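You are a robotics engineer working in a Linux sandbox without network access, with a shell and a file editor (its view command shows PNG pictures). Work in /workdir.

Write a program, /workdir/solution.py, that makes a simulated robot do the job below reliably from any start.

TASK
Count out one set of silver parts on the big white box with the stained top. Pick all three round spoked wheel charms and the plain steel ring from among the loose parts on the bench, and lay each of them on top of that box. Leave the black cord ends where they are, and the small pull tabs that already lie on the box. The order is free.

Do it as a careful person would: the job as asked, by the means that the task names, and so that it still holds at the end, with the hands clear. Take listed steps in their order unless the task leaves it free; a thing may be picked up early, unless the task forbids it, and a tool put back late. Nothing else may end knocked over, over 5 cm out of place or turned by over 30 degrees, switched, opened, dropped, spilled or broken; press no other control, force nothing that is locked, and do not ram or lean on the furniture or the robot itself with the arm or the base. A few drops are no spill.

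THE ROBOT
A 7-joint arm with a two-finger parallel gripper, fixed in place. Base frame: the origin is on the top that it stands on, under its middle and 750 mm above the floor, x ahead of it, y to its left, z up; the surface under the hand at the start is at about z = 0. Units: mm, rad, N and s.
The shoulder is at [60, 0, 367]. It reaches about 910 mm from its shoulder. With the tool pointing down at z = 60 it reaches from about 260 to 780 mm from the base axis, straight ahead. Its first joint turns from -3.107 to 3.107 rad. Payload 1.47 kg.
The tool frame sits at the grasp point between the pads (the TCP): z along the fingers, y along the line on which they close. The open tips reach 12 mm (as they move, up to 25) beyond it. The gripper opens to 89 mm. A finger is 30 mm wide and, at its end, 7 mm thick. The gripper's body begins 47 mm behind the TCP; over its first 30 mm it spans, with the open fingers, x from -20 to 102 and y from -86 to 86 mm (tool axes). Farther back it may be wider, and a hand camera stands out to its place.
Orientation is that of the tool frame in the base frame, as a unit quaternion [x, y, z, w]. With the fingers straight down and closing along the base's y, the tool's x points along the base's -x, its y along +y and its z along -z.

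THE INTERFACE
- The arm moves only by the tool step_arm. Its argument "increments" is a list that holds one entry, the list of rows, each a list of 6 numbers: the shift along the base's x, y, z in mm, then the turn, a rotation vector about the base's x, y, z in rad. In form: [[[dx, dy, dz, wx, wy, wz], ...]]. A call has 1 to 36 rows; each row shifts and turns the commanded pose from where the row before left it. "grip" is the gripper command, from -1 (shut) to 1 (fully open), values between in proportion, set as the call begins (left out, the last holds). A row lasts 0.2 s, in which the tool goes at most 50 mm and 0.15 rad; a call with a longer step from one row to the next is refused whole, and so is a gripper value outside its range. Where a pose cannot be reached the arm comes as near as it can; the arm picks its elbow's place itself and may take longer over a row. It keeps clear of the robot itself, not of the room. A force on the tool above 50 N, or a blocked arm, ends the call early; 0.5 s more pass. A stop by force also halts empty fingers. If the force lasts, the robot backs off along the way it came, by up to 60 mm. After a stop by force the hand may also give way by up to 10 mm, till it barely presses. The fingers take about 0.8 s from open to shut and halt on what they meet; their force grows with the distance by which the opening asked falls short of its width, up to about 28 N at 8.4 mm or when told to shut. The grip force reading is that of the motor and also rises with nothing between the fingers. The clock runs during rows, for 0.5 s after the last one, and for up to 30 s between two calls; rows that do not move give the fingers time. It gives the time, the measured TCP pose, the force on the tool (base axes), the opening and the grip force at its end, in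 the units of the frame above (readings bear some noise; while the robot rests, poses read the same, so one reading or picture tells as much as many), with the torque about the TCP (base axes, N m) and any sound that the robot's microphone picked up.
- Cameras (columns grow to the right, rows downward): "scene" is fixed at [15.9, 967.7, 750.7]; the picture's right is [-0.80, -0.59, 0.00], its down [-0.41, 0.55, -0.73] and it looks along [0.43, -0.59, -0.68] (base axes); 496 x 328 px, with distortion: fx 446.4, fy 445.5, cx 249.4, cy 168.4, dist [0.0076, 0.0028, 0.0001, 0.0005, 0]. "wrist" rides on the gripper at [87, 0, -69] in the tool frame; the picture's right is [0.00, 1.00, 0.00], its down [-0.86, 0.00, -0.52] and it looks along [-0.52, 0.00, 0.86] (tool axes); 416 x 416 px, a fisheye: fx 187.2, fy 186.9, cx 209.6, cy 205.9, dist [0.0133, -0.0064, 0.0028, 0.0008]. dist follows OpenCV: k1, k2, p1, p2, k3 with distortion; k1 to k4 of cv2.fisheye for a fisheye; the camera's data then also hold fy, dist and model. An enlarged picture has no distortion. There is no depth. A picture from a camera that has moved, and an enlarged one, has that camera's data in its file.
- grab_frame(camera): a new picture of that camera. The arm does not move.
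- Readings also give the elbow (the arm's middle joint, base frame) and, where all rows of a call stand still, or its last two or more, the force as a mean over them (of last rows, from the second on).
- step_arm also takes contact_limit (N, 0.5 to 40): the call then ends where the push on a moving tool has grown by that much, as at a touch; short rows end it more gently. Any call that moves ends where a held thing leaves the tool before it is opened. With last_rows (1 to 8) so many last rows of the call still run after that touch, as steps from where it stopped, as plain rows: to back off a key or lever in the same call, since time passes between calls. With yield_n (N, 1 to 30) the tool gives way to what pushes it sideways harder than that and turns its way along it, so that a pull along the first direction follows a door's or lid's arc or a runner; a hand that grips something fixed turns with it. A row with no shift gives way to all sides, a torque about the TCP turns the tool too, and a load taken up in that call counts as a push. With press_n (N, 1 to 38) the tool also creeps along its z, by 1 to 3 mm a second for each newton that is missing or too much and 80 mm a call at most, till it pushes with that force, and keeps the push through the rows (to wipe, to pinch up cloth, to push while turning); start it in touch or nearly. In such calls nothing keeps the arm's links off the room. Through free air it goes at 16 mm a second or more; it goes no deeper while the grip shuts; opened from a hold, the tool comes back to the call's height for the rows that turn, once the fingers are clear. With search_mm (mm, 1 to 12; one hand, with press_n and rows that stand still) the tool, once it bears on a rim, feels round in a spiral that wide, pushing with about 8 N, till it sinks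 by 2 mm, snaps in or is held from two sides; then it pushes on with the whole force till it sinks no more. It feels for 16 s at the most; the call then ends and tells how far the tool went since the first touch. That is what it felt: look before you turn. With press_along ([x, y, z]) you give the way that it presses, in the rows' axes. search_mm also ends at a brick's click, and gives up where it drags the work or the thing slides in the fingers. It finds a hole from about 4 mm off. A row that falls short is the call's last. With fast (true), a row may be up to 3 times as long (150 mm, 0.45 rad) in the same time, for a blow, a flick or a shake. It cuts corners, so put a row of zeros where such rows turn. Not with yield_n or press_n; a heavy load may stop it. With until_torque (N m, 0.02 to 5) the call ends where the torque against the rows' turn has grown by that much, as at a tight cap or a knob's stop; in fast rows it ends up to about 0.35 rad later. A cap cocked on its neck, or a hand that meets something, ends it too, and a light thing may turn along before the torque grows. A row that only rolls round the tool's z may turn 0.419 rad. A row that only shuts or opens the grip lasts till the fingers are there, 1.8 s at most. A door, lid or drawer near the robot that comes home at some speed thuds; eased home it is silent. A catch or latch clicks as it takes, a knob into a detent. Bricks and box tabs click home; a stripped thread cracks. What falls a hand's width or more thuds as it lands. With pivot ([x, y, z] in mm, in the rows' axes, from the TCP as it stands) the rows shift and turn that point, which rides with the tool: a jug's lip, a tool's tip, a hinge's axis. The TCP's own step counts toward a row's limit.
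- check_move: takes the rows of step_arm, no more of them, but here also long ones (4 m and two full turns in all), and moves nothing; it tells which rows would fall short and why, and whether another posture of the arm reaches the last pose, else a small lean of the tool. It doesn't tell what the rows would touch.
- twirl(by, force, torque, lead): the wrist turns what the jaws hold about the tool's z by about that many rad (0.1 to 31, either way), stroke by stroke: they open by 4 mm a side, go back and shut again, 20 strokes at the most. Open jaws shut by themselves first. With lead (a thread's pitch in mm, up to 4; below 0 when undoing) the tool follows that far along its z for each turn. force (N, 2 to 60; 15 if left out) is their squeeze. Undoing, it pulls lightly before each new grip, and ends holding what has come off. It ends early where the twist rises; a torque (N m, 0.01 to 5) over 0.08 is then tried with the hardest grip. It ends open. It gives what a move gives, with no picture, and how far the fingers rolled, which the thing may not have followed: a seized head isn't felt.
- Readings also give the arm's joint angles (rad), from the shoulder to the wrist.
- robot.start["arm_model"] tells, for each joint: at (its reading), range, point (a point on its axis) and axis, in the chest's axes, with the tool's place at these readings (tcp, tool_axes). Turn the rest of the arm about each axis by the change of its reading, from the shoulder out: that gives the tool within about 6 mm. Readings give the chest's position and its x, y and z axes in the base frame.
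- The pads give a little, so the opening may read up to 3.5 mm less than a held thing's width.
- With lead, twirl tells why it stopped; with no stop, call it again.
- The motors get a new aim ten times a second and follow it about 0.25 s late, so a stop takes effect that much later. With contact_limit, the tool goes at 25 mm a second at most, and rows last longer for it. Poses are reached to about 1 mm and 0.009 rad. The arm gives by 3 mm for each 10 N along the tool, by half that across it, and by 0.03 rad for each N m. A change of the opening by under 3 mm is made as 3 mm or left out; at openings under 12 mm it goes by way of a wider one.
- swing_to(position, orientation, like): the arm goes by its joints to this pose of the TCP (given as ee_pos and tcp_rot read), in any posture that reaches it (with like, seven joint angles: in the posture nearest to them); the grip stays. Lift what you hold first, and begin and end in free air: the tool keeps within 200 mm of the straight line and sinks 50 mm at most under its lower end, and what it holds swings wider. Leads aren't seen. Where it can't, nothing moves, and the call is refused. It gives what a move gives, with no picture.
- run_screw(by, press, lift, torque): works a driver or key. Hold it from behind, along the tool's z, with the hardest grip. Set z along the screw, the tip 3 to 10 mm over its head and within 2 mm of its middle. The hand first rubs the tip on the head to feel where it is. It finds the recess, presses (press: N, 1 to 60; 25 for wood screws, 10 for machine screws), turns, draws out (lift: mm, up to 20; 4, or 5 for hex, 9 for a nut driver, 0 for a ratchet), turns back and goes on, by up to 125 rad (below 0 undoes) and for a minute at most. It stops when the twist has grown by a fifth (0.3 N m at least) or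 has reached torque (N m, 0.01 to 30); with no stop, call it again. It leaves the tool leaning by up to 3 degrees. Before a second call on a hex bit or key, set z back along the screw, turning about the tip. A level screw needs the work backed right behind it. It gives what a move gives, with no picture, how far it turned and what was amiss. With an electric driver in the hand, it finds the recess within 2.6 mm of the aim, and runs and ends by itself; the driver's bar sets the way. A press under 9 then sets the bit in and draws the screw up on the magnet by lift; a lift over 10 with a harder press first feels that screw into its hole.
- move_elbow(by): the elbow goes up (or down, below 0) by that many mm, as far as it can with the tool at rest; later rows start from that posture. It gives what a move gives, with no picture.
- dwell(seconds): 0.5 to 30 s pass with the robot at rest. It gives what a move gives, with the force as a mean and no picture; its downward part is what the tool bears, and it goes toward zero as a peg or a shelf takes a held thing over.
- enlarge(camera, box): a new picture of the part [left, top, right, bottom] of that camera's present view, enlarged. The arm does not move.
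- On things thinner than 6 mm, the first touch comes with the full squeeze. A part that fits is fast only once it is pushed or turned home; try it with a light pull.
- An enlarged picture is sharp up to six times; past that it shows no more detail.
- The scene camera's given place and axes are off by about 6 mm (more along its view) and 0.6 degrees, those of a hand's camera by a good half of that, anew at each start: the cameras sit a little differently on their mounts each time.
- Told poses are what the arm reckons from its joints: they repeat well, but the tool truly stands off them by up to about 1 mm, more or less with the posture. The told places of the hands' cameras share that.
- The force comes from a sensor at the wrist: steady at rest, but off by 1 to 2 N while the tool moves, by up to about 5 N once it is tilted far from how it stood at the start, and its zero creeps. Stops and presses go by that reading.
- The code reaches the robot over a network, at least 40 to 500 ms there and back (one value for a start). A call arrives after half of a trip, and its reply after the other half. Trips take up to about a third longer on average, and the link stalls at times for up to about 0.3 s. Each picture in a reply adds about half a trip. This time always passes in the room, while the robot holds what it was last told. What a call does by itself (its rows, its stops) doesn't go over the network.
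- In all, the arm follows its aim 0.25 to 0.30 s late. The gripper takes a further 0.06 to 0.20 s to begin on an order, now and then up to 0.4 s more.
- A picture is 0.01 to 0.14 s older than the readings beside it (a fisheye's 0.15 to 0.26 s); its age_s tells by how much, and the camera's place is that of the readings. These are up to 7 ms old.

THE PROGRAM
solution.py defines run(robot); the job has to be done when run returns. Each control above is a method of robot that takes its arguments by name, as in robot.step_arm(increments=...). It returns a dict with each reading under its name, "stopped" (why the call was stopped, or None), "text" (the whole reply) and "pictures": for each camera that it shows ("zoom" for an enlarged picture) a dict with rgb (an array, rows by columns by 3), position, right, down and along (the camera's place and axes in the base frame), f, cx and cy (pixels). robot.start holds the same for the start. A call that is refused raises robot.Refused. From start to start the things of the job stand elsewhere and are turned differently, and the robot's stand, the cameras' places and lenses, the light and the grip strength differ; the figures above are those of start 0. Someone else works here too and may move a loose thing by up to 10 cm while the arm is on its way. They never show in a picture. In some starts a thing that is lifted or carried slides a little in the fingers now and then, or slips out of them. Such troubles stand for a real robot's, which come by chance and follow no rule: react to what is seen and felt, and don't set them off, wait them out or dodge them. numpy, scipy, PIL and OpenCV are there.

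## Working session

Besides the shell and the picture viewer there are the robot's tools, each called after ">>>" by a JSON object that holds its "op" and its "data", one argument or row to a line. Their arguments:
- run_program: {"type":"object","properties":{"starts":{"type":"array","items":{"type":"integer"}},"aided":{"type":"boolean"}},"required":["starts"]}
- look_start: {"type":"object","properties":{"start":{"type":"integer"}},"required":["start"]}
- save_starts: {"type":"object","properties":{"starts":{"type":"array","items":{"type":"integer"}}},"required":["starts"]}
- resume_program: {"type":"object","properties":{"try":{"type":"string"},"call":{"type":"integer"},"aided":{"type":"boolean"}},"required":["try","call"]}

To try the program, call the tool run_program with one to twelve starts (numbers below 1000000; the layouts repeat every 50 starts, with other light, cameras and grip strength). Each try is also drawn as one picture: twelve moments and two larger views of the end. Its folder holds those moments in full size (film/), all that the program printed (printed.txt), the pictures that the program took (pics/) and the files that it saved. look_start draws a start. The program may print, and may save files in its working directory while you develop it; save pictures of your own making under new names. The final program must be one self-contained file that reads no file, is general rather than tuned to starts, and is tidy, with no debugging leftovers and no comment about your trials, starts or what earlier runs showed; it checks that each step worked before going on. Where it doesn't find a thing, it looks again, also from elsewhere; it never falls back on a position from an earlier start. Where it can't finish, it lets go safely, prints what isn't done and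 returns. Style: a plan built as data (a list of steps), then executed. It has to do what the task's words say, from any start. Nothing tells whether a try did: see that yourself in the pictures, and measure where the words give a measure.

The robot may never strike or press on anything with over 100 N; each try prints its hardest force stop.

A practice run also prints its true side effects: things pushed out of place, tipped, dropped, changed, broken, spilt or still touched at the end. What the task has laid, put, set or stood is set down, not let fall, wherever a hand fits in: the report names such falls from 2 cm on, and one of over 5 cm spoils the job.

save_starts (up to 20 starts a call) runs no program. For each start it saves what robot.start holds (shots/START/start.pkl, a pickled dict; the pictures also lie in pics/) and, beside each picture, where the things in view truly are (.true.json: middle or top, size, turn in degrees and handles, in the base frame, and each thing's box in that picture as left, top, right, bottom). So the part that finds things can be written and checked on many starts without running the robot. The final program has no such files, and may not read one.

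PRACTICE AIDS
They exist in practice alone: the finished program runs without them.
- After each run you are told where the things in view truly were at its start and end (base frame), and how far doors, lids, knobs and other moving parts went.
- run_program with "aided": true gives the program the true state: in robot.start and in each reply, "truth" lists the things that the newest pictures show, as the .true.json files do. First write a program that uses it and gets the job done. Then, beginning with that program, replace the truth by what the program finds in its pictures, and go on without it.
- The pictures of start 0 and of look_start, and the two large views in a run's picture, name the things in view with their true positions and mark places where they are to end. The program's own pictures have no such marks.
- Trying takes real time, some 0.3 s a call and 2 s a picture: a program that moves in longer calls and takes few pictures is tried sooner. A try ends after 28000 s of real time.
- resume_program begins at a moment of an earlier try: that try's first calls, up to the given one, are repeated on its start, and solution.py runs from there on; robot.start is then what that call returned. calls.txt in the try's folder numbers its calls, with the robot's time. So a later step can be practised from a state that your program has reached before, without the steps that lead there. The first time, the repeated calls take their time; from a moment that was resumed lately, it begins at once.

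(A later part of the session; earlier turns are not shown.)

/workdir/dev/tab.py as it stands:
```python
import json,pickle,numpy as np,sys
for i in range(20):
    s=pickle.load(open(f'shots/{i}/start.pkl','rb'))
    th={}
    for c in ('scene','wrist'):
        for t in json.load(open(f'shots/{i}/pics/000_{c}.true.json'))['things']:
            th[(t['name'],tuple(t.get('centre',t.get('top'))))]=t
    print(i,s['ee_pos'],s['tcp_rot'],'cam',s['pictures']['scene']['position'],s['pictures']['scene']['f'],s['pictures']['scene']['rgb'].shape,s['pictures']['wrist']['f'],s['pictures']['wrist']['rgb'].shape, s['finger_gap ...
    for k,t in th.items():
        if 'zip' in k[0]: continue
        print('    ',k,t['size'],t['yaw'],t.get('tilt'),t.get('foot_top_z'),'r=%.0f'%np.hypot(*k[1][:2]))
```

```bash
cd /workdir; sed -i "s/t\['size'\],t\['yaw'\]/t.get('size'),t.get('yaw')/; s/if 'zip' in k\[0\]: continue/if 'zip' in k[0] or 'glue' in k[0] or ('cord' in k[0] and k[1][2]>6): continue/; s/range(20)/range(7,20)/" dev/tab.py; python3 dev/tab.py; cat shots/7/pics/*.true.json | tr '{' '\n' | grep -v zip
```

```text
7 [461.2, 37.5, 305.1] [0.001, 1.0, 0.0, 0.0] cam [706.3 934.9 849.6] 322.0 (328, 496, 3) 187.2 (416, 416, 3) 89.0
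     ('wheel charm', (397.0, 272.0, 2.0)) [34.0, 32.0, 4.0] 107.0 0 [0.0, 4.0] r=481
     ('white counting box top', (671.0, 651.0, 90.0)) [270.0, 210.0] -93.0 None None r=935
     ('wheel charm', (304.0, 545.0, 2.0)) [34.0, 32.0, 4.0] 26.0 0 [0.0, 4.0] r=624
     ('wheel charm', (407.0, 356.0, 2.0)) [34.0, 32.0, 4.0] 51.0 0 [0.0, 4.0] r=541
     ('steel ring', (441.0, 577.0, 2.0)) [25.0, 25.0, 6.0] 16.0 0 [-1.0, 5.0] r=726
     ('blue tissue pack', (714.0, 120.0, 23.0)) None None None None r=724
8 [429.3, 317.6, 310.6] [0.0, 1.0, 0.0, 0.0] cam [897.8 830.5 640.9] 382.1 (328, 496, 3) 187.2 (416, 416, 3) 88.8
     ('wheel charm', (300.0, 273.0, 2.0)) [34.0, 32.0, 4.0] 97.0 0 [0.0, 4.0] r=406
     ('white counting box top', (723.0, 340.0, 90.0)) [270.0, 210.0] -138.0 None None r=799
     ('wheel charm', (477.0, 482.0, 2.0)) [34.0, 32.0, 4.0] -166.0 0 [0.0, 4.0] r=678
     ('wheel charm', (342.0, 471.0, 2.0)) [34.0, 32.0, 4.0] -167.0 0 [0.0, 4.0] r=582
     ('steel ring', (254.0, 289.0, 2.0)) [25.0, 25.0, 6.0] 27.0 0 [-1.0, 5.0] r=385
9 [215.5, 332.6, 270.3] [0.0, 1.0, -0.001, -0.001] cam [ 83.7 777.4 801.2] 446.4 (328, 496, 3) 187.2 (416, 416, 3) 88.8
     ('wheel charm', (445.0, 545.0, 2.0)) [34.0, 32.0, 4.0] -92.0 0 [0.0, 4.0] r=704
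     ('white counting box top', (671.0, 651.0, 90.0)) [270.0, 210.0] -93.0 None None r=935
     ('wheel charm', (394.0, 241.0, 2.0)) [34.0, 32.0, 4.0] -80.0 0 [0.0, 4.0] r=462
     ('wheel charm', (418.0, 318.0, 2.0)) [34.0, 32.0, 4.0] -133.0 0 [0.0, 4.0] r=525
     ('steel ring', (329.0, 286.0, 2.0)) [25.0, 25.0, 6.0] 88.0 0 [-1.0, 5.0] r=436
     ('cord end', (270.0, 400.0, 5.0)) [21.0, 9.0, 9.0] -50.0 0 [0.0, 9.0] r=483
     ('cord end', (380.0, 530.0, 5.0)) [21.0, 9.0, 9.0] -90.0 0 [0.0, 9.0] r=652
10 [229.5, 373.7, 277.2] [0.002, 1.0, 0.001, 0.0] cam [  91.4 1024.7  789.3] 446.4 (328, 496, 3) 187.2 (416, 416, 3) 88.8
     ('wheel charm', (315.0, 262.0, 2.0)) [34.0, 32.0, 4.0] -3.0 0 [0.0, 4.0] r=410
     ('white counting box top', (671.0, 651.0, 90.0)) [270.0, 210.0] -93.0 None None r=935
     ('wheel charm', (315.0, 560.0, 2.0)) [34.0, 32.0, 4.0] -114.0 0 [0.0, 4.0] r=643
     ('wheel charm', (434.0, 270.0, 2.0)) [34.0, 32.0, 4.0] 153.0 0 [0.0, 4.0] r=511
     ('steel ring', (432.0, 555.0, 2.0)) [25.0, 25.0, 6.0] -99.0 0 [-1.0, 5.0] r=703
     ('cord end', (270.0, 400.0, 5.0)) [21.0, 9.0, 9.0] -50.0 0 [0.0, 9.0] r=483
     ('cord end', (380.0, 530.0, 5.0)) [21.0, 9.0, 9.0] -90.0 0 [0.0, 9.0] r=652
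11 [413.7, 95.7, 331.9] [0.0, 1.0, 0.0, 0.0] cam [ 822.9 1066.4  742.3] 359.1 (328, 496, 3) 187.2 (416, 416, 3) 88.8
     ('wheel charm', (361.0, 264.0, 2.0)) [34.0, 32.0, 4.0] 151.0 0 [0.0, 4.0] r=447
     ('white counting box top', (671.0, 652.0, 90.0)) [270.0, 210.0] -93.0 None None r=936
     ('wheel charm', (343.0, 330.0, 2.0)) [34.0, 32.0, 4.0] 127.0 0 [0.0, 4.0] r=476
     ('wheel charm', (441.0, 501.0, 2.0)) [34.0, 32.0, 4.0] -30.0 0 [0.0, 4.0] r=667
     ('steel ring', (314.0, 424.0, 2.0)) [25.0, 25.0, 6.0] 158.0 0 [-1.0, 5.0] r=528
     ('blue tissue pack', (714.0, 120.0, 23.0)) None None None None r=724
12 [210.6, 324.9, 323.9] [-0.001, 1.0, 0.0, 0.0] cam [777.1 749.7 820.8] 387.9 (328, 496, 3) 187.2 (416, 416, 3) 88.9
     ('wheel charm', (368.0, 431.0, 2.0)) [34.0, 32.0, 4.0] -86.0 0 [0.0, 4.0] r=567
     ('white counting box top', (723.0, 340.0, 90.0)) [270.0, 210.0] -138.0 None None r=799
     ('wheel charm', (314.0, 262.0, 2.0)) [34.0, 32.0, 4.0] 120.0 0 [0.0, 4.0] r=409
     ('wheel charm', (345.0, 379.0, 2.0)) [34.0, 32.0, 4.0] 67.0 0 [0.0, 4.0] r=513
     ('steel ring', (441.0, 549.0, 2.0)) [25.0, 25.0, 6.0] -43.0 0 [-1.0, 5.0] r=704
     ('cord end', (262.0, 446.0, 5.0)) [21.0, 9.0, 9.0] -95.0 0 [0.0, 9.0] r=517
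13 [443.8, -31.5, 330.6] [0.001, 1.0, 0.0, 0.0] cam [879.4 632.  851.7] 335.3 (328, 496, 3) 187.2 (416, 416, 3) 88.9
     ('wheel charm', (372.0, 443.0, 2.0)) [34.0, 32.0, 4.0] -37.0 0 [0.0, 4.0] r=578
     ('white counting box top', (723.0, 340.0, 90.0)) [270.0, 210.0] -138.0 None None r=799
     ('wheel charm', (377.0, 387.0, 2.0)) [34.0, 32.0, 4.0] 3.0 0 [0.0, 4.0] r=540
     ('wheel charm', (438.0, 516.0, 2.0)) [34.0, 32.0, 4.0] 117.0 0 [0.0, 4.0] r=677
     ('steel ring', (312.0, 240.0, 2.0)) [25.0, 25.0, 6.0] -136.0 0 [-1.0, 5.0] r=394
     ('blue tissue pack', (378.0, -67.0, 23.0)) None None None None r=384
     ('open parts carton', (526.0, 135.0, 72.0)) [280.0, 354.0, 143.0] -135.0 0 [0.0, 143.0] r=543
14 [416.1, 260.3, 257.7] [0.001, 1.0, 0.0, 0.0] cam [1050.9  630.1  741.1] 414.4 (328, 496, 3) 187.2 (416, 416, 3) 88.8
     ('wheel charm', (372.0, 498.0, 2.0)) [34.0, 32.0, 4.0] 39.0 0 [0.0, 4.0] r=622
     ('white counting box top', (723.0, 340.0, 90.0)) [270.0, 210.0] -138.0 None None r=799
     ('wheel charm', (517.0, 537.0, 2.0)) [34.0, 32.0, 4.0] 167.0 0 [0.0, 4.0] r=745
     ('wheel charm', (462.0, 406.0, 2.0)) [34.0, 32.0, 4.0] 155.0 0 [0.0, 4.0] r=615
     ('steel ring', (381.0, 411.0, 2.0)) [25.0, 25.0, 6.0] 96.0 0 [-1.0, 5.0] r=560
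15 [64.4, 526.1, 267.2] [0.0, 1.0, 0.0, 0.0] cam [260.9 936.7 772.7] 446.4 (328, 496, 3) 187.2 (416, 416, 3) 88.8
     ('wheel charm', (240.0, 300.0, 2.0)) [34.0, 32.0, 4.0] 134.0 0 [0.0, 4.0] r=384
     ('white counting box top', (723.0, 340.0, 90.0)) [270.0, 210.0] -138.0 None None r=799
     ('wheel charm', (351.0, 367.0, 2.0)) [34.0, 32.0, 4.0] -87.0 0 [0.0, 4.0] r=508
     ('wheel charm', (287.0, 327.0, 2.0)) [34.0, 32.0, 4.0] -176.0 0 [0.0, 4.0] r=435
     ('steel ring', (554.0, 535.0, 2.0)) [25.0, 25.0, 6.0] -29.0 0 [-1.0, 5.0] r=770
     ('cord end', (262.0, 446.0, 5.0)) [21.0, 9.0, 9.0] -95.0 0 [0.0, 9.0] r=517
16 [516.0, 136.0, 224.9] [0.0, 1.0, 0.0, -0.001] cam [ 20.1 511.6 859.6] 446.4 (328, 496, 3) 187.2 (416, 416, 3) 88.9
     ('wheel charm', (297.0, 236.0, 2.0)) [34.0, 32.0, 4.0] -78.0 0 [0.0, 4.0] r=379
     ('white counting box top', (723.0, 340.0, 90.0)) [270.0, 210.0] -138.0 None None r=799
     ('wheel charm', (429.0, 405.0, 2.0)) [34.0, 32.0, 4.0] 48.0 0 [0.0, 4.0] r=590
     ('wheel charm', (404.0, 519.0, 2.0)) [34.0, 32.0, 4.0] 94.0 0 [0.0, 4.0] r=658
     ('steel ring', (441.0, 563.0, 2.0)) [25.0, 25.0, 6.0] 119.0 0 [-1.0, 5.0] r=715
     ('open parts carton', (526.0, 134.0, 72.0)) [280.0, 354.0, 143.0] -135.0 0 [0.0, 143.0] r=543
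17 [431.7, 92.0, 333.2] [0.002, 1.0, 0.002, 0.0] cam [ 53.2 734.9 838.2] 445.6 (328, 496, 3) 187.2 (416, 416, 3) 88.8
     ('wheel charm', (414.0, 314.0, 2.0)) [34.0, 32.0, 4.0] 117.0 0 [0.0, 4.0] r=520
     ('white counting box top', (671.0, 651.0, 90.0)) [270.0, 210.0] -93.0 None None r=935
     ('wheel charm', (398.0, 425.0, 2.0)) [34.0, 32.0, 4.0] -166.0 0 [0.0, 4.0] r=582
     ('wheel charm', (319.0, 336.0, 2.0)) [34.0, 32.0, 4.0] 24.0 0 [0.0, 4.0] r=463
     ('steel ring', (353.0, 233.0, 2.0)) [25.0, 25.0, 6.0] 14.0 0 [-1.0, 5.0] r=423
     ('blue tissue pack', (714.0, 120.0, 23.0)) None None None None r=724
18 [474.1, 245.6, 276.1] [0.0, 1.0, 0.0, 0.0] cam [-316.6  737.2 1119.7] 446.4 (328, 496, 3) 187.2 (416, 416, 3) 88.9
     ('wheel charm', (362.0, 225.0, 2.0)) [34.0, 32.0, 4.0] 5.0 0 [0.0, 4.0] r=426
     ('white counting box top', (671.0, 651.0, 90.0)) [270.0, 210.0] -93.0 None None r=935
     ('wheel charm', (392.0, 465.0, 2.0)) [34.0, 32.0, 4.0] -41.0 0 [0.0, 4.0] r=608
     ('wheel charm', (348.0, 316.0, 2.0)) [34.0, 32.0, 4.0] -100.0 0 [0.0, 4.0] r=470
     ('steel ring', (383.0, 291.0, 2.0)) [25.0, 25.0, 6.0] 13.0 0 [-1.0, 5.0] r=481
19 [230.4, 279.9, 332.1] [0.0, 1.0, 0.0, 0.0] cam [ 27.5 757.2 900.1] 444.7 (328, 496, 3) 187.2 (416, 416, 3) 88.8
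     ('wheel charm', (374.0, 225.0, 2.0)) [34.0, 32.0, 4.0] 8.0 0 [0.0, 4.0] r=436
     ('white counting box top', (671.0, 651.0, 90.0)) [270.0, 210.0] -93.0 None None r=935
     ('wheel charm', (300.0, 556.0, 2.0)) [34.0, 32.0, 4.0] 24.0 0 [0.0, 4.0] r=632
     ('wheel charm', (414.0, 229.0, 2.0)) [34.0, 32.0, 4.0] 178.0 0 [0.0, 4.0] r=473
     ('steel ring', (442.0, 386.0, 2.0)) [25.0, 25.0, 6.0] -144.0 0 [-1.0, 5.0] r=587
     ('cord end', (270.0, 400.0, 5.0)) [21.0, 9.0, 9.0] -50.0 0 [0.0, 9.0] r=483
     ('cord end', (380.0, 530.0, 5.0)) [21.0, 9.0, 9.0] -90.0 0 [0.0, 9.0] r=652

"time_s": 0.0, "things": [
"name": "wheel charm", "centre": [397.0, 272.0, 2.0], "size": [34.0, 32.0, 4.0], "yaw": 107.0, "tilt": 0, "foot_top_z": [0.0, 4.0], "box": [261, 138, 271, 145]}, 
"name": "white counting box top", "top": [671.0, 651.0, 90.0], "size": [270.0, 210.0], "yaw": -93.0}, 
"name": "wheel charm", "centre": [304.0, 545.0, 2.0], "size": [34.0, 32.0, 4.0], "yaw": 26.0, "tilt": 0, "foot_top_z": [0.0, 4.0], "box": [323, 191, 334, 201]}, 
"name": "wheel charm", "centre": [407.0, 356.0, 2.0], "size": [34.0, 32.0, 4.0], "yaw": 51.0, "tilt": 0, "foot_top_z": [0.0, 4.0], "box": [268, 156, 278, 164]}, 
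"name": "steel ring", "centre": [441.0, 577.0, 2.0], "size": [25.0, 25.0, 6.0], "yaw": 16.0, "tilt": 0, "foot_top_z": [-1.0, 5.0], "box": [289, 216, 297, 223]}, 
"name": "small glue bottle", "centre": [590.0, 113.0, 9.0], "size": [87.0, 18.0, 18.0], "yaw": -109.0, "tilt": 0, "foot_top_z": [0.0, 18.0]}, 
"name": "blue tissue pack", "centre": [714.0, 120.0, 23.0], "corners": [[790.0, 82.0, 18.0], [791.0, 158.0, 18.0], [638.0, 158.0, 29.0], [637.0, 82.0, 29.0]], "top_z": 47.0, "box": [139, 115, 188, 139]}, 
"time_s": 0.0, "things": [
"name": "wheel charm", "centre": [397.0, 272.0, 2.0], "size": [34.0, 32.0, 4.0], "yaw": 107.0, "tilt": 0, "foot_top_z": [0.0, 4.0], "box": [311, 117, 328, 135]}, 
"name": "white counting box top", "top": [671.0, 651.0, 90.0], "size": [270.0, 210.0], "yaw": -93.0}, 
"name": "wheel charm", "centre": [304.0, 545.0, 2.0], "size": [34.0, 32.0, 4.0], "yaw": 26.0, "tilt": 0, "foot_top_z": [0.0, 4.0], "box": [392, 104, 405, 122]}, 
"name": "wheel charm", "centre": [407.0, 356.0, 2.0], "size": [34.0, 32.0, 4.0], "yaw": 51.0, "tilt": 0, "foot_top_z": [0.0, 4.0], "box": [340, 127, 354, 145]}, 
"name": "steel ring", "centre": [441.0, 577.0, 2.0], "size": [25.0, 25.0, 6.0], "yaw": 16.0, "tilt": 0, "foot_top_z": [-1.0, 5.0], "box": [391, 156, 397, 165]}, 
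"name": "small glue bottle", "centre": [590.0, 113.0, 9.0], "size": [87.0, 18.0, 18.0], "yaw": -109.0, "tilt": 0, "foot_top_z": [0.0, 18.0], "box": [227, 200, 262, 213]}, 
"name": "blue tissue pack", "centre": [714.0, 120.0, 23.0], "corners": [[790.0, 82.0, 18.0], [791.0, 158.0, 18.0], [638.0, 158.0, 29.0], [637.0, 82.0, 29.0]], "top_z": 47.0, "box": [224, 219, 263, 274]}, 
```

```bash
cd /workdir; cat > solution.py <<'E'
import numpy as np, pickle
from scipy.spatial.transform import Rotation as Rot
def run(robot):
    print(robot.start['text'])
    r=robot.enlarge(camera='scene',box=[0,120,200,300]); print(r['text']); print({k:(v if k!='rgb' else v.shape) for k,v in r['pictures']['zoom'].items()})
    r=robot.enlarge(camera='scene',box=[200,230,290,300]); print({k:(v if k!='rgb' else v.shape) for k,v in r['pictures']['zoom'].items()})
    r=robot.enlarge(camera='wrist',box=[180,70,260,140]); print({k:(v if k!='rgb' else v.shape) for k,v in r['pictures']['zoom'].items()})
    r=robot.enlarge(camera='wrist',box=[320,60,390,130]); print({k:(v if k!='rgb' else v.shape) for k,v in r['pictures']['zoom'].items()})
    p=np.array(robot.start['ee_pos'])
    for t in ([590,560,120],[600,600,120],[620,620,120],[671,651,120],[590,720,120]):
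        r=robot.check_move(increments=[[list(np.array(t)-p)+[0,0,0]]]); print(t,r)
    d=np.array([350,560,150.])-p
    r=robot.step_arm(increments=[[list(d/10)+[0,0,0]]*10]); print(r['text'], r.keys(), r['pictures'].keys())
    r=robot.enlarge(camera='wrist',box=[140,60,280,200]); print({k:(v if k!='rgb' else v.shape) for k,v in r['pictures']['zoom'].items()})
    r=robot.enlarge(camera='wrist',box=[100,200,320,330]); print({k:(v if k!='rgb' else v.shape) for k,v in r['pictures']['zoom'].items()})
    for g in (0.5,0.1,-0.2,-0.5,-1):
        r=robot.step_arm(increments=[[[0]*6]],grip=g); print(g,r['finger_gap'],r['gripper_force'],r['clock'])
E
```

```text
(no output)
```

>>> {"op": "run_program", "data": {
  "starts": [0],
  "aided": true
}}

```text
start 0: the program ran to its end; ended at 16 s after 17 calls; force stops 0; side effects: none; picture: runs/003_start0/film.png
truly, at the start (base frame, mm): wheel charm middle [360.0, 240.0, 2.0], turned -52.0 degrees; white counting box top top [671.0, 651.0, 90.0], turned -93.0 degrees; wheel charm middle [305.0, 581.0, 2.0], turned 147.0 degrees; wheel charm middle [416.0, 304.0, 2.0], turned -37.0 degrees; steel ring middle [348.0, 578.0, 2.0], turned 59.0 degrees; zip pull tab middle [585.0, 266.0, 14.0], turned 9.0 degrees; long zip puller middle [560.0, 341.0, 17.0], turned 2.0 degrees; zip pull tab middle [609.0, 276.0, 16.0], turned -115.0 degrees; zip pull tab middle [618.0, 285.0, 15.0], turned 164.0 degrees; zip pull tab middle [574.0, 365.0, 16.0], turned -25.0 degrees; teardrop zip puller middle [611.0, 314.0, 12.0], turned 80.0 degrees; long zip puller middle [604.0, 348.0, 18.0], turned 25.0 degrees; zip pull tab middle [643.0, 283.0, 15.0], turned 39.0 degrees; zip pull tab middle [630.0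, 312.0, 10.0], turned -1.0 degrees; zip pull tab middle [628.0, 334.0, 15.0], turned -33.0 degrees; small glue bottle middle [590.0, 113.0, 9.0], turned -109.0 degrees
truly, at the end (base frame, mm): wheel charm middle [360.0, 240.0, 2.0], turned -52.0 degrees; white counting box top top [671.0, 651.0, 90.0], turned -93.0 degrees; wheel charm middle [305.0, 581.0, 2.0], turned 147.0 degrees; wheel charm middle [416.0, 304.0, 2.0], turned -37.0 degrees; steel ring middle [348.0, 578.0, 2.0], turned 59.0 degrees; cord end middle [380.0, 530.0, 5.0], turned -90.0 degrees; cord end middle [270.0, 400.0, 5.0], turned -50.0 degrees; zip pull tab middle [641.0, 532.0, 91.0], turned -20.0 degrees; white counting box middle [671.0, 651.0, 45.0], turned -93.0 degrees; zip pull tab middle [633.0, 401.0, 13.0], turned 174.0 degrees; zip pull tab middle [624.0, 382.0, 14.0], turned -48.0 degrees; zip pull tab middle [700.0, 557.0, 91.0], turned 61.0 degrees; long zip puller middle [604.0, 348.0, 18.0], turned 25.0 degrees; zip pull tab middle [704.0, 583.0, 91.0], turned -165.0 degrees; teardrop zip puller middle [651.0, 376.0, 14.0], turned -12.0 degrees; zip pull tab middle [628.0, 334.0, 15.0], turned -33.0 degrees
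 16.0], 'size': [28.0, 11.0, 2.0], 'yaw': -115.0, 'tilt': 4, 'foot_top_z': [15.0, 18.0]}, {'name': 'zip pull tab', 'centre': [618.0, 285.0, 15.0], 'size': [28.0, 11.0, 2.0], 'yaw': 164.0, 'tilt': 4, 'foot_top_z': [13.0, 17.0]}, {'name': 'zip pull tab', 'centre': [574.0, 365.0, 16.0], 'size': [28.0, 11.0, 2.0], 'yaw': -25.0, 'tilt': 0, 'foot_top_z': [15.0, 17.0]}, {'name': 'teardrop zip puller', 'centre': [611.0, 314.0, 12.0], 'size': [28.0, 17.0, 2.0], 'yaw': 80.0, 'tilt': 32, 'foot_top_z': [3.0, 22.0]}, {'name': 'long zip puller', 'centre': [604.0, 348.0, 18.0], 'size': [54.0, 16.0, 2.0], 'yaw': 25.0, 'tilt': 4, 'foot_top_z': [15.0, 21.0]}, {'name': 'zip pull tab', 'centre': [643.0, 283.0, 15.0], 'size': [28.0, 11.0, 2.0], 'yaw': 39.0, 'tilt': 6, 'foot_top_z': [12.0, 17.0]}, {'name': 'zip pull tab', 'centre': [630.0, 312.0, 10.0], 'size': [28.0, 11.0, 2.0], 'yaw': -1.0, 'tilt': 41, 'foot_top_z': [4.0, 17.0]}, {'name': 'zip pull tab', 'centre': [628.0, 334.0, 15.0], 'size': [28.0, 11.0, 2.0], 'yaw': -33.0, 'tilt': 6, 'foot_top_z': [13.0, 18.0]}, {'name': 'small glue bottle', 'centre': [590.0, 113.0, 9.0], 'size': [87.0, 18.0, 18.0], 'yaw': -109.0, 'tilt': 0, 'foot_top_z': [0.0, 18.0]}], 'pictures': {}}
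clock: 6.8
ee_pos: [349.8, 559.7, 150.1]
tcp_rot: [0.0, 1.0, 0.0, 0.0]
force: [-0.6, -0.2, -0.4]
torque: [0.03, -0.08, 0.0]
finger_gap: 88.8
gripper_force: 0.1
joint angles: [0.798, 0.787, 0.393, 1.482, -0.342, 0.942, -1.854]
elbow: [215.0, 187.1, 539.0]
joints allow a turn about the tool's z of: [5.585, -1.396]
chest position: [0.1, -0.0, 366.9]
chest axes: [[1.0, 0.0001, 0.0], [-0.0001, 1.0, 0.0], [0.0, 0.0, 1.0]] dict_keys(['stopped', 'text', 'clock', 'ee_pos', 'tcp_rot', 'force', 'torque', 'finger_gap', 'gripper_force', 'joint angles', 'elbow', "joints allow a turn about the tool's z of", 'chest position', 'chest axes', 'truth', 'pictures']) dict_keys([])
{'position': array([261.5, 560.1, 219.8]), 'right': array([1.2e-03, 1.0e+00, 7.0e-04]), 'down': array([ 0.8556, -0.0014,  0.5177]), 'along': array([ 0.5177, -0.    , -0.8556]), 'f': 410.0, 'cx': 206.5, 'cy': 428.8, 'age_s': 0.223, 'rgb': (416, 416, 3)}
{'position': array([261.5, 560.1, 219.7]), 'right': array([8.e-04, 1.e+00, 3.e-04]), 'down': array([ 8.558e-01, -8.000e-04,  5.172e-01]), 'along': array([ 5.172e-01, -1.000e-04, -8.558e-01]), 'f': 259.7, 'cx': 206.8, 'cy': 94.8, 'age_s': 0.241, 'rgb': (416, 416, 3)}
0.5 66.7 0.0 9.5
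0.1 48.9 0.1 11.1
-0.2 35.9 0.1 12.4
-0.5 21.9 0.1 13.9
-1 0.0 22.4 15.4
```

```bash
cd /workdir; ls -R runs/003_start0 | head -60; cat runs/003_start0/calls.txt; cut -c1-700 runs/003_start0/printed.txt
```

```text
runs/003_start0:
calls.txt
film
film.png
pics
printed.txt
solution.py

runs/003_start0/film:
00_0s.png
01_0s.png
02_7s.png
03_7s.png
04_7s.png
05_7s.png
06_12s.png
07_12s.png
08_12s.png
09_12s.png
10_16s.png
11_16s.png

runs/003_start0/pics:
000_scene.json
000_scene.png
000_wrist.json
000_wrist.png
001_zoom.json
001_zoom.png
002_zoom.json
002_zoom.png
003_zoom.json
003_zoom.png
004_zoom.json
004_zoom.png
012_zoom.json
012_zoom.png
013_zoom.json
013_zoom.png
1 0.2 s enlarge
2 0.7 s enlarge
3 1.3 s enlarge
4 1.8 s enlarge
5 2.4 s check_move
6 2.7 s check_move
7 3.0 s check_move
8 3.4 s check_move
9 3.8 s check_move
10 6.8 s step_arm
11 7.2 s enlarge
12 7.7 s enlarge
13 9.5 s step_arm
14 11.1 s step_arm
15 12.4 s step_arm
16 13.9 s step_arm
17 15.4 s step_arm
clock: 0.0
ee_pos: [476.3, 241.6, 306.2]
tcp_rot: [0.0, 1.0, 0.0, 0.0]
force: [0.0, 0.0, 0.0]
torque: [0.0, 0.0, 0.0]
finger_gap: 88.8
gripper_force: 0.2
joint angles: [0.222, 0.063, 0.311, 2.033, -0.021, 1.049, -2.599]
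elbow: [123.0, 31.0, 655.9]
chest position: [0.1, -0.0, 366.9]
chest axes: [[1.0, -0.0002, 0.0], [0.0002, 1.0, 0.0], [0.0, 0.0, 1.0]]
1.80 times; it has an f, cx and cy of its own
{'position': array([ 15.9, 967.7, 750.7]), 'right': array([-0.8049, -0.5935,  0.    ]), 'down': array([-0.4058,  0.5504, -0.7296]), 'along': array([ 0.433 , -0.5873, -0.6838]), 'f': 803.2, 'cx': 464.9, 'cy': 87.1, 'age_s': 0.107, 'rgb': (324, 496, 3)}
{'position': array([ 15.9, 967.7, 750.7]), 'right': array([-0.8049, -0.5935,  0.    ]), 'down': array([-0.4058,  0.5504, -0.7296]), 'along': array([ 0.433 , -0.5873, -0.6838]), 'f': 2066.0, 'cx': 268.2, 'cy': -285.7, 'age_s': 0.115, 'rgb': (324, 496, 3)}
{'position': array([387.7, 242.1, 375.6]), 'right': array([3.e-04, 1.e+00, 5.e-04]), 'down': array([ 8.556e-01, -5.000e-04,  5.177e-01]), 'along': array([ 5.177e-01,  3.000e-04, -8.556e-01]), 'f': 767.3, 'cx': 152.8, 'cy': 698.1, 'age_s': 0.228, 'rgb': (416, 416, 3)}
{'position': array([387.7, 242.1, 375.6]), 'right': array([3.e-04, 1.e+00, 5.e-04]), 'down': array([ 8.556e-01, -5.000e-04,  5.176e-01]), 'along': array([ 5.176e-01,  3.000e-04, -8.556e-01]), 'f': 251.3, 'cx': -123.1, 'cy': 538.7, 'age_s': 0.233, 'rgb': (416, 416, 3)}
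[590, 560, 120] {'stopped': None, 'text': 'would fall short: row 1 (row 1: the arm is stretched; short by 59.0 mm and 0.0 rad; no clear posture reaches the last pose from here; it does with the tool turned by [0.367, -0.367, 0.0] rad about the base axes)', 'would fall short': 'row 1 (row 1: the arm is stretched; short by 59.0 mm and 0.0 rad; no clear posture reaches the last pose from here; it does with the tool turned by [0.367, -0.367, 0.0] rad about the base axes)', 'truth': [{'name': 'wheel charm', 'centre': [360.0, 240.0, 2.0], 'size': [34.0, 32.0, 4.0], 'yaw': -52.0, 'tilt': 0, 'foot_top_z': [0.0, 4.0]}, {'name': 'white counting box top', 'top': [671.0, 651.0, 90.0], 'size': [270.0, 21
[600, 600, 120] {'stopped': None, 'text': 'would fall short: row 1 (row 1: the arm is stretched; short by 103.0 mm and 0.0 rad; no clear posture reaches the last pose from here)', 'would fall short': 'row 1 (row 1: the arm is stretched; short by 103.0 mm and 0.0 rad; no clear posture reaches the last pose from here)', 'truth': [{'name': 'wheel charm', 'centre': [360.0, 240.0, 2.0], 'size': [34.0, 32.0, 4.0], 'yaw': -52.0, 'tilt': 0, 'foot_top_z': [0.0, 4.0]}, {'name': 'white counting box top', 'top': [671.0, 651.0, 90.0], 'size': [270.0, 210.0], 'yaw': -93.0}, {'name': 'wheel charm', 'centre': [305.0, 581.0, 2.0], 'size': [34.0, 32.0, 4.0], 'yaw': 147.0, 'tilt': 0, 'foot_top_z': [0.0, 4.0]},
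[620, 620, 120] {'stopped': None, 'text': 'would fall short: row 1 (row 1: the arm is stretched; short by 135.0 mm and 0.0 rad; no clear posture reaches the last pose from here)', 'would fall short': 'row 1 (row 1: the arm is stretched; short by 135.0 mm and 0.0 rad; no clear posture reaches the last pose from here)', 'truth': [{'name': 'wheel charm', 'centre': [360.0, 240.0, 2.0], 'size': [34.0, 32.0, 4.0], 'yaw': -52.0, 'tilt': 0, 'foot_top_z': [0.0, 4.0]}, {'name': 'white counting box top', 'top': [671.0, 651.0, 90.0], 'size': [270.0, 210.0], 'yaw': -93.0}, {'name': 'wheel charm', 'centre': [305.0, 581.0, 2.0], 'size': [34.0, 32.0, 4.0], 'yaw': 147.0, 'tilt': 0, 'foot_top_z': [0.0, 4.0]},
[671, 651, 120] {'stopped': None, 'text': 'would fall short: row 1 (row 1: the arm is stretched; short by 198.0 mm and 0.0 rad; no clear posture reaches the last pose from here)', 'would fall short': 'row 1 (row 1: the arm is stretched; short by 198.0 mm and 0.0 rad; no clear posture reaches the last pose from here)', 'truth': [{'name': 'wheel charm', 'centre': [360.0, 240.0, 2.0], 'size': [34.0, 32.0, 4.0], 'yaw': -52.0, 'tilt': 0, 'foot_top_z': [0.0, 4.0]}, {'name': 'white counting box top', 'top': [671.0, 651.0, 90.0], 'size': [270.0, 210.0], 'yaw': -93.0}, {'name': 'wheel charm', 'centre': [305.0, 581.0, 2.0], 'size': [34.0, 32.0, 4.0], 'yaw': 147.0, 'tilt': 0, 'foot_top_z': [0.0, 4.0]},
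[590, 720, 120] {'stopped': None, 'text': 'would fall short: row 1 (row 1: the arm is stretched; short by 205.0 mm and 0.0 rad; no clear posture reaches the last pose from here)', 'would fall short': 'row 1 (row 1: the arm is stretched; short by 205.0 mm and 0.0 rad; no clear posture reaches the last pose from here)', 'truth': [{'name': 'wheel charm', 'centre': [360.0, 240.0, 2.0], 'size': [34.0, 32.0, 4.0], 'yaw': -52.0, 'tilt': 0, 'foot_top_z': [0.0, 4.0]}, {'name': 'white counting box top', 'top': [671.0, 651.0, 90.0], 'size': [270.0, 210.0], 'yaw': -93.0}, {'name': 'wheel charm', 'centre': [305.0, 581.0, 2.0], 'size': [34.0, 32.0, 4.0], 'yaw': 147.0, 'tilt': 0, 'foot_top_z': [0.0, 4.0]},
clock: 6.8
ee_pos: [349.8, 559.7, 150.1]
tcp_rot: [0.0, 1.0, 0.0, 0.0]
force: [-0.6, -0.2, -0.4]
torque: [0.03, -0.08, 0.0]
finger_gap: 88.8
gripper_force: 0.1
joint angles: [0.798, 0.787, 0.393, 1.482, -0.342, 0.942, -1.854]
elbow: [215.0, 187.1, 539.0]
joints allow a turn about the tool's z of: [5.585, -1.396]
chest position: [0.1, -0.0, 366.9]
chest axes: [[1.0, 0.0001, 0.0], [-0.0001, 1.0, 0.0], [0.0, 0.0, 1.0]] dict_keys(['stopped', 'text', 'clock', 'ee_pos', 'tcp_rot', 'force', 'torque', 'finger_gap', 'gripper_force', 'joint angles', 'elbow', "joints allow a turn about the tool's z of", 'chest position', 'chest axes', 'truth', 'pictures']) dict_keys([])
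{'position': array([261.5, 560.1, 219.8]), 'right': array([1.2e-03, 1.0e+00, 7.0e-04]), 'down': array([ 0.8556, -0.0014,  0.5177]), 'along': array([ 0.5177, -0.    , -0.8556]), 'f': 410.0, 'cx': 206.5, 'cy': 428.8, 'age_s': 0.223, 'rgb': (416, 416, 3)}
{'position': array([261.5, 560.1, 219.7]), 'right': array([8.e-04, 1.e+00, 3.e-04]), 'down': array([ 8.558e-01, -8.000e-04,  5.172e-01]), 'along': array([ 5.172e-01, -1.000e-04, -8.558e-01]), 'f': 259.7, 'cx': 206.8, 'cy': 94.8, 'age_s': 0.241, 'rgb': (416, 416, 3)}
0.5 66.7 0.0 9.5
0.1 48.9 0.1 11.1
-0.2 35.9 0.1 12.4
-0.5 21.9 0.1 13.9
-1 0.0 22.4 15.4
```

View /workdir/runs/003_start0/film.png

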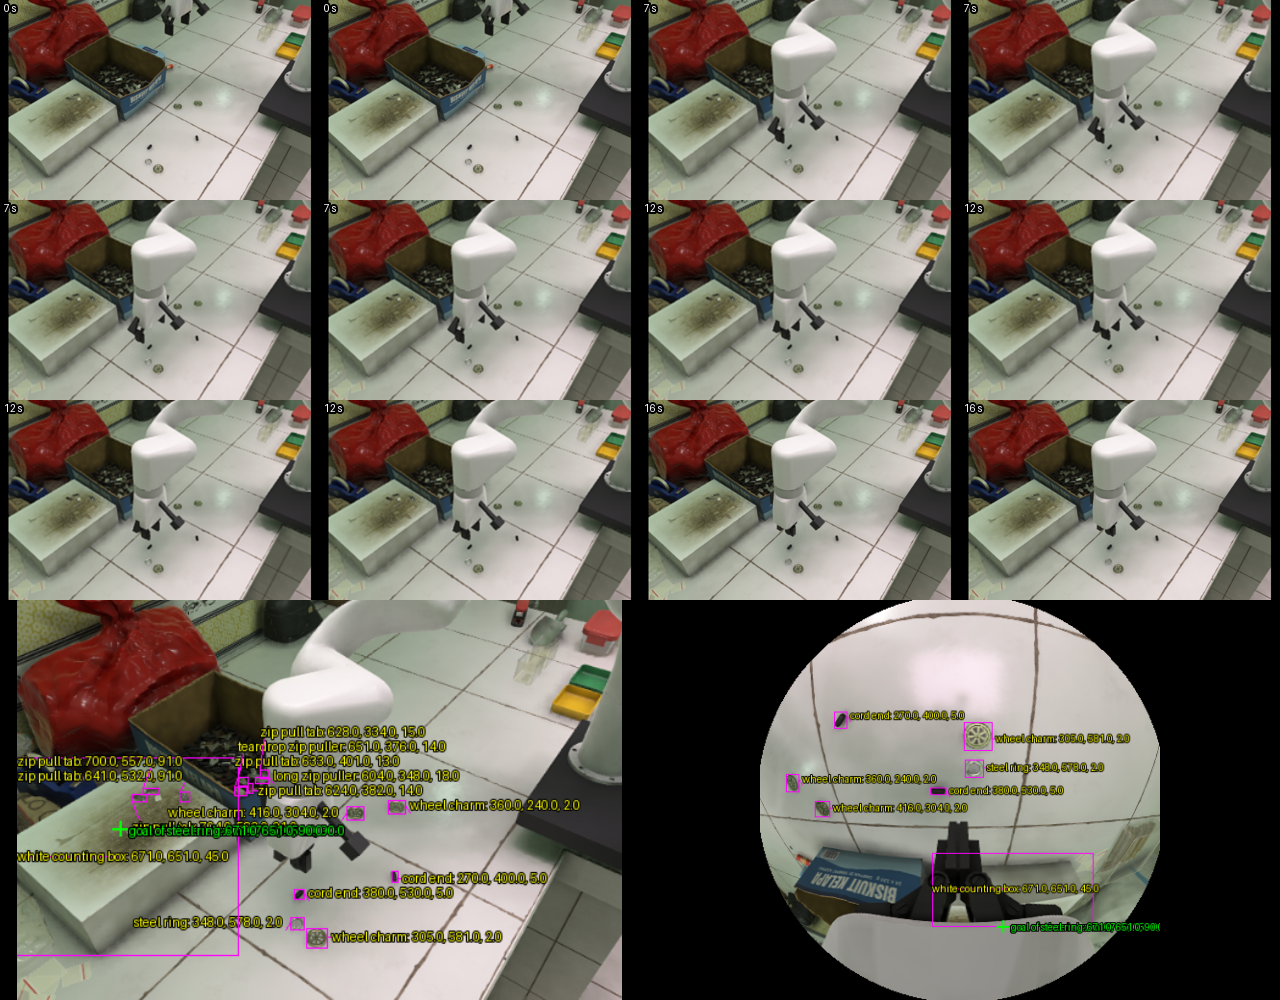

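```bash
cd /workdir; cat > dev/m.py <<'E'
import cv2,numpy as np,sys,os
# usage: m.py out ncols scale files...
out=sys.argv[1];n=int(sys.argv[2]);sc=float(sys.argv[3])
ims=[]
for f in sys.argv[4:]:
    im=cv2.imread(f); im=cv2.resize(im,None,fx=sc,fy=sc,interpolation=cv2.INTER_AREA if sc<1 else cv2.INTER_CUBIC)
    cv2.putText(im,os.path.basename(f)[:-4],(5,15),0,0.5,(255,0,255),1); ims.append(im)
H=max(i.shape[0] for i in ims);W=max(i.shape[1] for i in ims)
ims=[cv2.copyMakeBorder(i,0,H-i.shape[0],0,W-i.shape[1],0) for i in ims]
while len(ims)%n: ims.append(ims[0]*0)
cv2.imwrite(out,np.vstack([np.hstack(ims[k:k+n]) for k in range(0,len(ims),n)]))
E
python3 dev/m.py dev/m1.png 3 1 runs/003_start0/pics/*zoom.png; cat runs/003_start0/pics/004_zoom.json
```

```text
{"position": [387.7, 242.1, 375.6], "right": [0.0003, 1.0, 0.0005], "down": [0.8556, -0.0005, 0.5176], "along": [0.5176, 0.0003, -0.8556], "f": 251.3, "cx": -123.1, "cy": 538.7, "age_s": 0.233}
```

View /workdir/dev/m1.png

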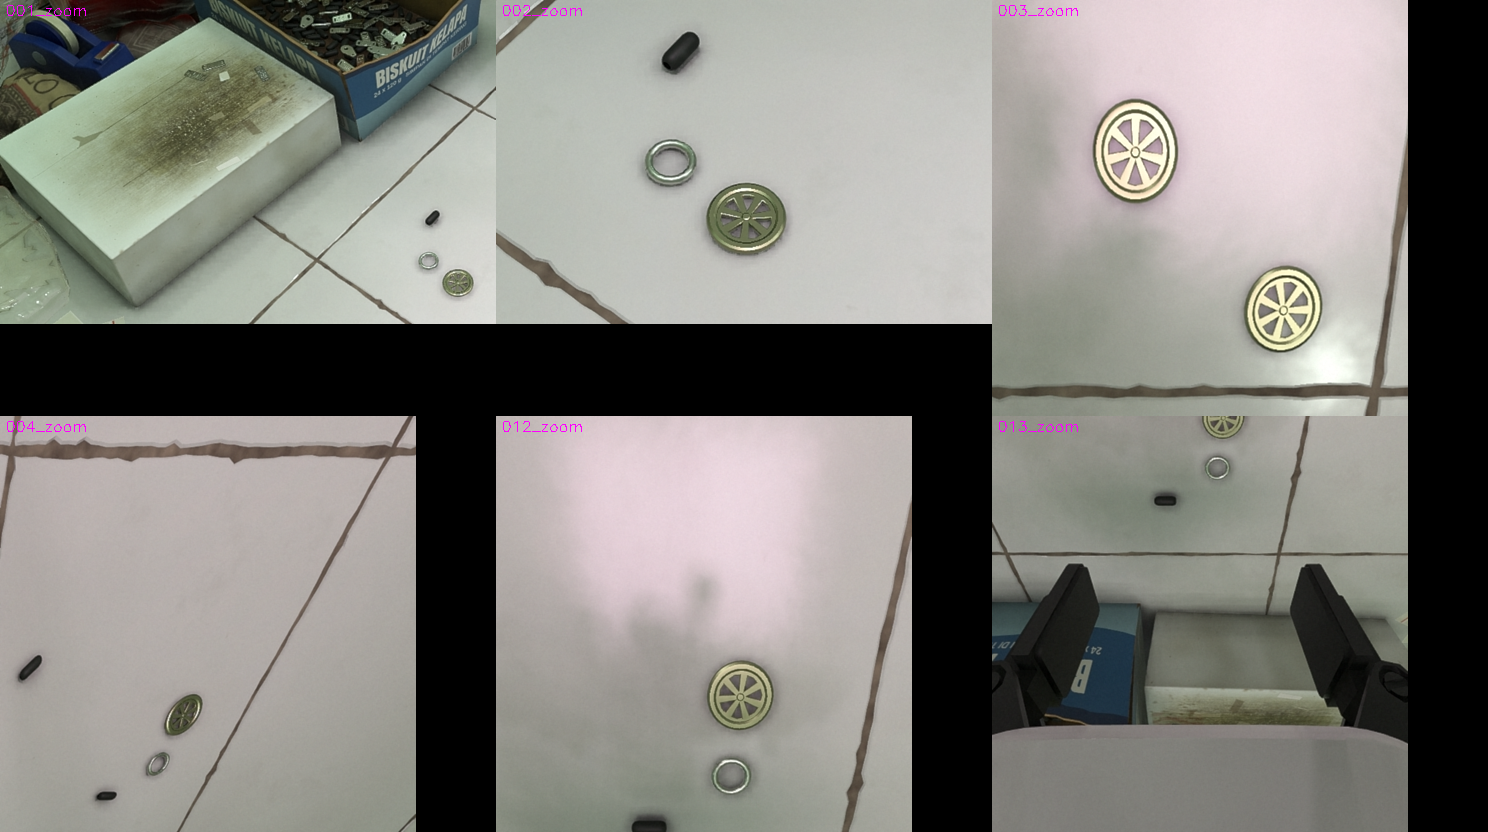

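```bash
cd /workdir; cat > dev/base.py <<'E'
import numpy as np, pickle
from scipy.spatial.transform import Rotation as Rot
def orient(yaw,lean=0.):
    return Rot.from_euler('z',yaw)*Rot.from_euler('y',-lean)*Rot.from_euler('x',np.pi)
def tip(g): return 12+np.sqrt(55**2-(g/2-9)**2)-42.04
def grip_for(g): return g/44.45-1
def project(c,P):
    d=np.asarray(P,float)-c['position']
    x,y,z=d@c['right'],d@c['down'],d@c['along']
    if c.get('model')=='fisheye':
        r=np.hypot(x,y)+1e-9; t=np.arctan2(r,z); k=c['dist']
        s=t*(1+k[0]*t**2+k[1]*t**4+k[2]*t**6+k[3]*t**8)/r
        a,b=x*s,y*s
    else: a,b=x/z,y/z
    return np.stack([c['f']*a+c['cx'],c.get('fy',c['f'])*b+c['cy']],-1)
class Arm:
    def __init__(s,robot):
        s.robot=robot; s.r=robot.start
        p=s.pos; az=np.arctan2(p[1],p[0]-60)
        x=Rot.from_quat(s.r['tcp_rot']).apply([1,0,0]); y=np.arctan2(x[1],x[0])
        g=az-s.r['joint angles'][6]
        s.yaw=y+2*np.pi*np.round((g-y)/2/np.pi); s.lean=0.
    @property
    def pos(s): return np.array(s.r['ee_pos'])
    def move(s,p,yaw=None,lean=None,step=40,**kw):
        yaw=s.yaw if yaw is None else yaw; lean=s.lean if lean is None else lean
        d=np.array(p,float)-s.pos
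        n=int(max(1,np.ceil(np.linalg.norm(d)/step),np.ceil(np.hypot(yaw-s.yaw,lean-s.lean)/0.13)))
        R=Rot.from_quat(s.r['tcp_rot']); rows=[]
        for k in range(1,n+1):
            N=orient(s.yaw+(yaw-s.yaw)*k/n,s.lean+(lean-s.lean)*k/n)
            rows.append(list(d/n)+list((N*R.inv()).as_rotvec())); R=N
        for k in range(0,n,36):
            s.r=s.robot.step_arm(increments=[rows[k:k+36]],**kw)
        s.yaw,s.lean=yaw,lean
        s.log('move',np.round(p,1))
        return s.r
    def log(s,*a):
        r=s.r
        print(*a,'->',r['ee_pos'],'F',r['force'],'gap',r['finger_gap'],r['gripper_force'],'t',r['clock'],r['stopped'],'q',r['joint angles'])
    def grip(s,g,n=1):
        s.r=s.robot.step_arm(increments=[[[0]*6]*n],grip=float(np.clip(grip_for(g),-1,1))); s.log('grip',g)
    def zoom(s,cam,P,half):
        c=s.robot.start['pictures'][cam]
        if cam=='wrist':
            R0=Rot.from_quat(s.robot.start['tcp_rot']); R=Rot.from_quat(s.r['tcp_rot'])
            P=(R0*R.inv()).apply(np.array(P)-s.pos)+s.robot.start['ee_pos']
        u,v=project(c,P); H,W=c['rgb'].shape[:2]
        hx=half*W/H
        b=[max(0,u-hx),max(0,v-half),min(W,u+hx),min(H,v+half)]
        return s.robot.enlarge(camera=cam,box=[int(x) for x in b])
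E
cat dev/base.py > solution.py; cat >> solution.py <<'E'
def run(robot):
    a=Arm(robot)
    T=robot.start['truth']
    parts=[t for t in T if t['name'] in('wheel charm','steel ring')]
    parts.sort(key=lambda t:(t['name']!='wheel charm',t['centre'][0]))
    a.move([300,480,200]); a.grip(46)
    a.move([300,480,80])
    a.zoom('scene',[300,480,150],80)
    a.move([300,480,80],yaw=np.pi/2)
    a.zoom('scene',[300,480,150],80)
    spots=[(595,634,32),(593,592,24),(591,550,16),(632,580,30)]
    for t,sp in zip(parts,spots):
        x,y,_=t['centre']; D=32 if t['name']=='wheel charm' else 21
        a.move([x,y,200],yaw=np.pi); a.grip(D+14)
        a.move([x,y,40])
        a.zoom('wrist',[x,y,0],60)
        a.move([x,y,15],step=3,contact_limit=3)
        print(a.r['text'])
        z=a.pos[2]
        a.move([x,y,z+tip(D)-tip(D+14)+0.5])
        a.grip(0)
        a.move([x,y,50],step=10)
        a.zoom('wrist',a.pos-[0,0,24],50)
        a.zoom('scene',a.pos-[0,0,24],28)
        a.move([x,y,200])
        az=np.arctan2(sp[1],sp[0]-60); L=np.radians(sp[2])
        a.move([420,560,200],yaw=az,lean=L)
        off=-orient(az,L).apply([0,0,23])
        P=np.array([sp[0],sp[1],90.])+off
        a.move(P+[0,0,70]); 
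        a.zoom('wrist',P,110)
        a.move(P+[0,0,22]); 
        a.move(P+[0,0,-3],step=3,contact_limit=3)
        print(a.r['text'])
        r=a.zoom('scene',a.pos-[0,0,24],28)
        print([t for t in r['truth'] if t['name'] in('wheel charm','steel ring')])
        a.grip(D+10)
        r=a.zoom('scene',a.pos-[0,0,24],28)
        print([t for t in r['truth'] if t['name'] in('wheel charm','steel ring')])
        a.move(P+[0,0,70]); a.move([420,560,200])
        a.move([420,560,200],lean=0)
E
```

```text
(no output)
```

>>> {"op": "run_program", "data": {
  "starts": [6],
  "aided": true
}}

```text
start 6: the program ran to its end; ended at 144 s after 94 calls; force stops 0; side effects: none; picture: runs/004_start6/film.png
truly, at the start (base frame, mm): wheel charm middle [420.0, 511.0, 2.0], turned 11.0 degrees; white counting box top top [671.0, 651.0, 90.0], turned -93.0 degrees; wheel charm middle [412.0, 247.0, 2.0], turned -168.0 degrees; wheel charm middle [323.0, 367.0, 2.0], turned -32.0 degrees; steel ring middle [302.0, 608.0, 2.0], turned 96.0 degrees; zip pull tab middle [585.0, 266.0, 14.0], turned 9.0 degrees; zip pull tab middle [582.0, 317.0, 15.0], turned -137.0 degrees; zip pull tab middle [609.0, 276.0, 16.0], turned -115.0 degrees; long zip puller middle [560.0, 341.0, 17.0], turned 2.0 degrees; zip pull tab middle [593.0, 331.0, 16.0], turned 10.0 degrees; zip pull tab middle [574.0, 365.0, 16.0], turned -25.0 degrees; small glue bottle middle [590.0, 113.0, 9.0], turned -109.0 degrees; long zip puller middle [604.0, 348.0, 18.0], turned 25.0 degrees; zip pull tab middle [628.0, 334.0, 15.0], turned -33.0 degrees; long zip puller middle [608.0, 363.0, 14.0], turned -62.0 degrees; open parts carton middle [677.0, 367.0, 72.0], turned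 -90.0 degrees
truly, at the end (base frame, mm): wheel charm middle [592.0, 550.0, 92.0], turned -124.0 degrees; white counting box top top [671.0, 651.0, 90.0], turned -93.0 degrees; wheel charm middle [591.0, 595.0, 92.0], turned 58.0 degrees; wheel charm middle [597.0, 636.0, 92.0], turned -166.0 degrees; steel ring middle [299.0, 625.0, 2.0], turned 124.0 degrees; cord end middle [380.0, 530.0, 5.0], turned -90.0 degrees; zip pull tab middle [641.0, 532.0, 91.0], turned -20.0 degrees; cord end middle [270.0, 400.0, 5.0], turned -50.0 degrees; zip pull tab middle [588.0, 401.0, 16.0], turned 170.0 degrees; zip pull tab middle [700.0, 557.0, 91.0], turned 61.0 degrees; teardrop zip puller middle [581.0, 374.0, 14.0], turned -148.0 degrees; zip pull tab middle [574.0, 365.0, 16.0], turned -25.0 degrees; white counting box middle [671.0, 651.0, 45.0], turned -93.0 degrees; long zip puller middle [560.0, 341.0, 17.0], turned 2.0 degrees; cord end middle [601.0, 377.0, 9.0], turned 87.0 degrees; zip pull tab middle [633.0, 401.0, 13.0], turned 174.0 degrees
8 106.9] -> [623.9, 572.4, 118.4] F [0.3, -0.1, 1.6] gap 0.0 19.7 t 136.0 stopped in row 8: the force on the tool changed by as much as was asked; the commanded pose now lies on the row's line, as far along as the tool got q [0.916, 1.192, -0.209, 1.005, 0.337, 0.445, -0.162]
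clock: 136.0
ee_pos: [623.9, 572.4, 118.4]
tcp_rot: [0.893, 0.369, 0.239, -0.1]
force: [0.3, -0.1, 1.6]
torque: [0.01, 0.07, -0.02]
finger_gap: 0.0
gripper_force: 19.7
joint angles: [0.916, 1.192, -0.209, 1.005, 0.337, 0.445, -0.162]
elbow: [246.0, 225.0, 427.8]
joints allow a turn about the tool's z of: [3.491, -3.491]
chest position: [0.1, 0.1, 367.1]
chest axes: [[1.0, 0.0, 0.0], [0.0, 1.0, 0.0], [0.0, 0.0, 1.0]]
stopped in row 8: the force on the tool changed by as much as was asked; the commanded pose now lies on the row's line, as far along as the tool got
[{'name': 'wheel charm', 'centre': [592.0, 550.0, 92.0], 'size': [34.0, 32.0, 4.0], 'yaw': -124.0, 'tilt': 0, 'foot_top_z': [90.0, 93.0]}, {'name': 'wheel charm', 'centre': [594.0, 593.0, 92.0], 'size': [34.0, 32.0, 4.0], 'yaw': 59.0, 'tilt': 0, 'foot_top_z': [90.0, 93.0]}, {'name': 'wheel charm', 'centre': [597.0, 636.0, 92.0], 'size': [34.0, 32.0, 4.0], 'yaw': -166.0, 'tilt': 0, 'foot_top_z': [90.0, 93.0]}, {'name': 'steel ring', 'centre': [299.0, 625.0, 2.0], 'size': [25.0, 25.0, 6.0], 'yaw': 124.0, 'tilt': 0, 'foot_top_z': [-1.0, 5.0]}]
grip 31 -> [624.1, 572.1, 118.9] F [0.7, -0.6, 2.2] gap 30.7 0.0 t 137.5 None q [0.916, 1.19, -0.209, 1.007, 0.337, 0.445, -0.162]
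[{'name': 'wheel charm', 'centre': [592.0, 550.0, 92.0], 'size': [34.0, 32.0, 4.0], 'yaw': -124.0, 'tilt': 0, 'foot_top_z': [90.0, 93.0]}, {'name': 'wheel charm', 'centre': [591.0, 595.0, 92.0], 'size': [34.0, 32.0, 4.0], 'yaw': 58.0, 'tilt': 0, 'foot_top_z': [90.0, 93.0]}, {'name': 'wheel charm', 'centre': [597.0, 636.0, 92.0], 'size': [34.0, 32.0, 4.0], 'yaw': -166.0, 'tilt': 0, 'foot_top_z': [90.0, 93.0]}, {'name': 'steel ring', 'centre': [299.0, 625.0, 2.0], 'size': [25.0, 25.0, 6.0], 'yaw': 124.0, 'tilt': 0, 'foot_top_z': [-1.0, 5.0]}]
move [623.9 571.8 179.9] -> [623.4, 571.5, 178.9] F [0.4, -0.1, 1.1] gap 30.7 0.0 t 138.8 None q [0.922, 1.066, -0.218, 1.056, 0.316, 0.522, -0.162]
move [420 560 200] -> [421.1, 559.9, 200.5] F [0.3, -0.3, 0.5] gap 30.7 0.1 t 141.6 None q [1.401, 0.6, -0.403, 1.873, 0.283, 0.216, 0.068]
move [420 560 200] -> [419.6, 560.5, 199.4] F [0.2, 0.0, 0.5] gap 30.7 0.1 t 144.1 None q [1.213, 0.833, -0.332, 1.23, 0.271, 1.115, 0.073]
```

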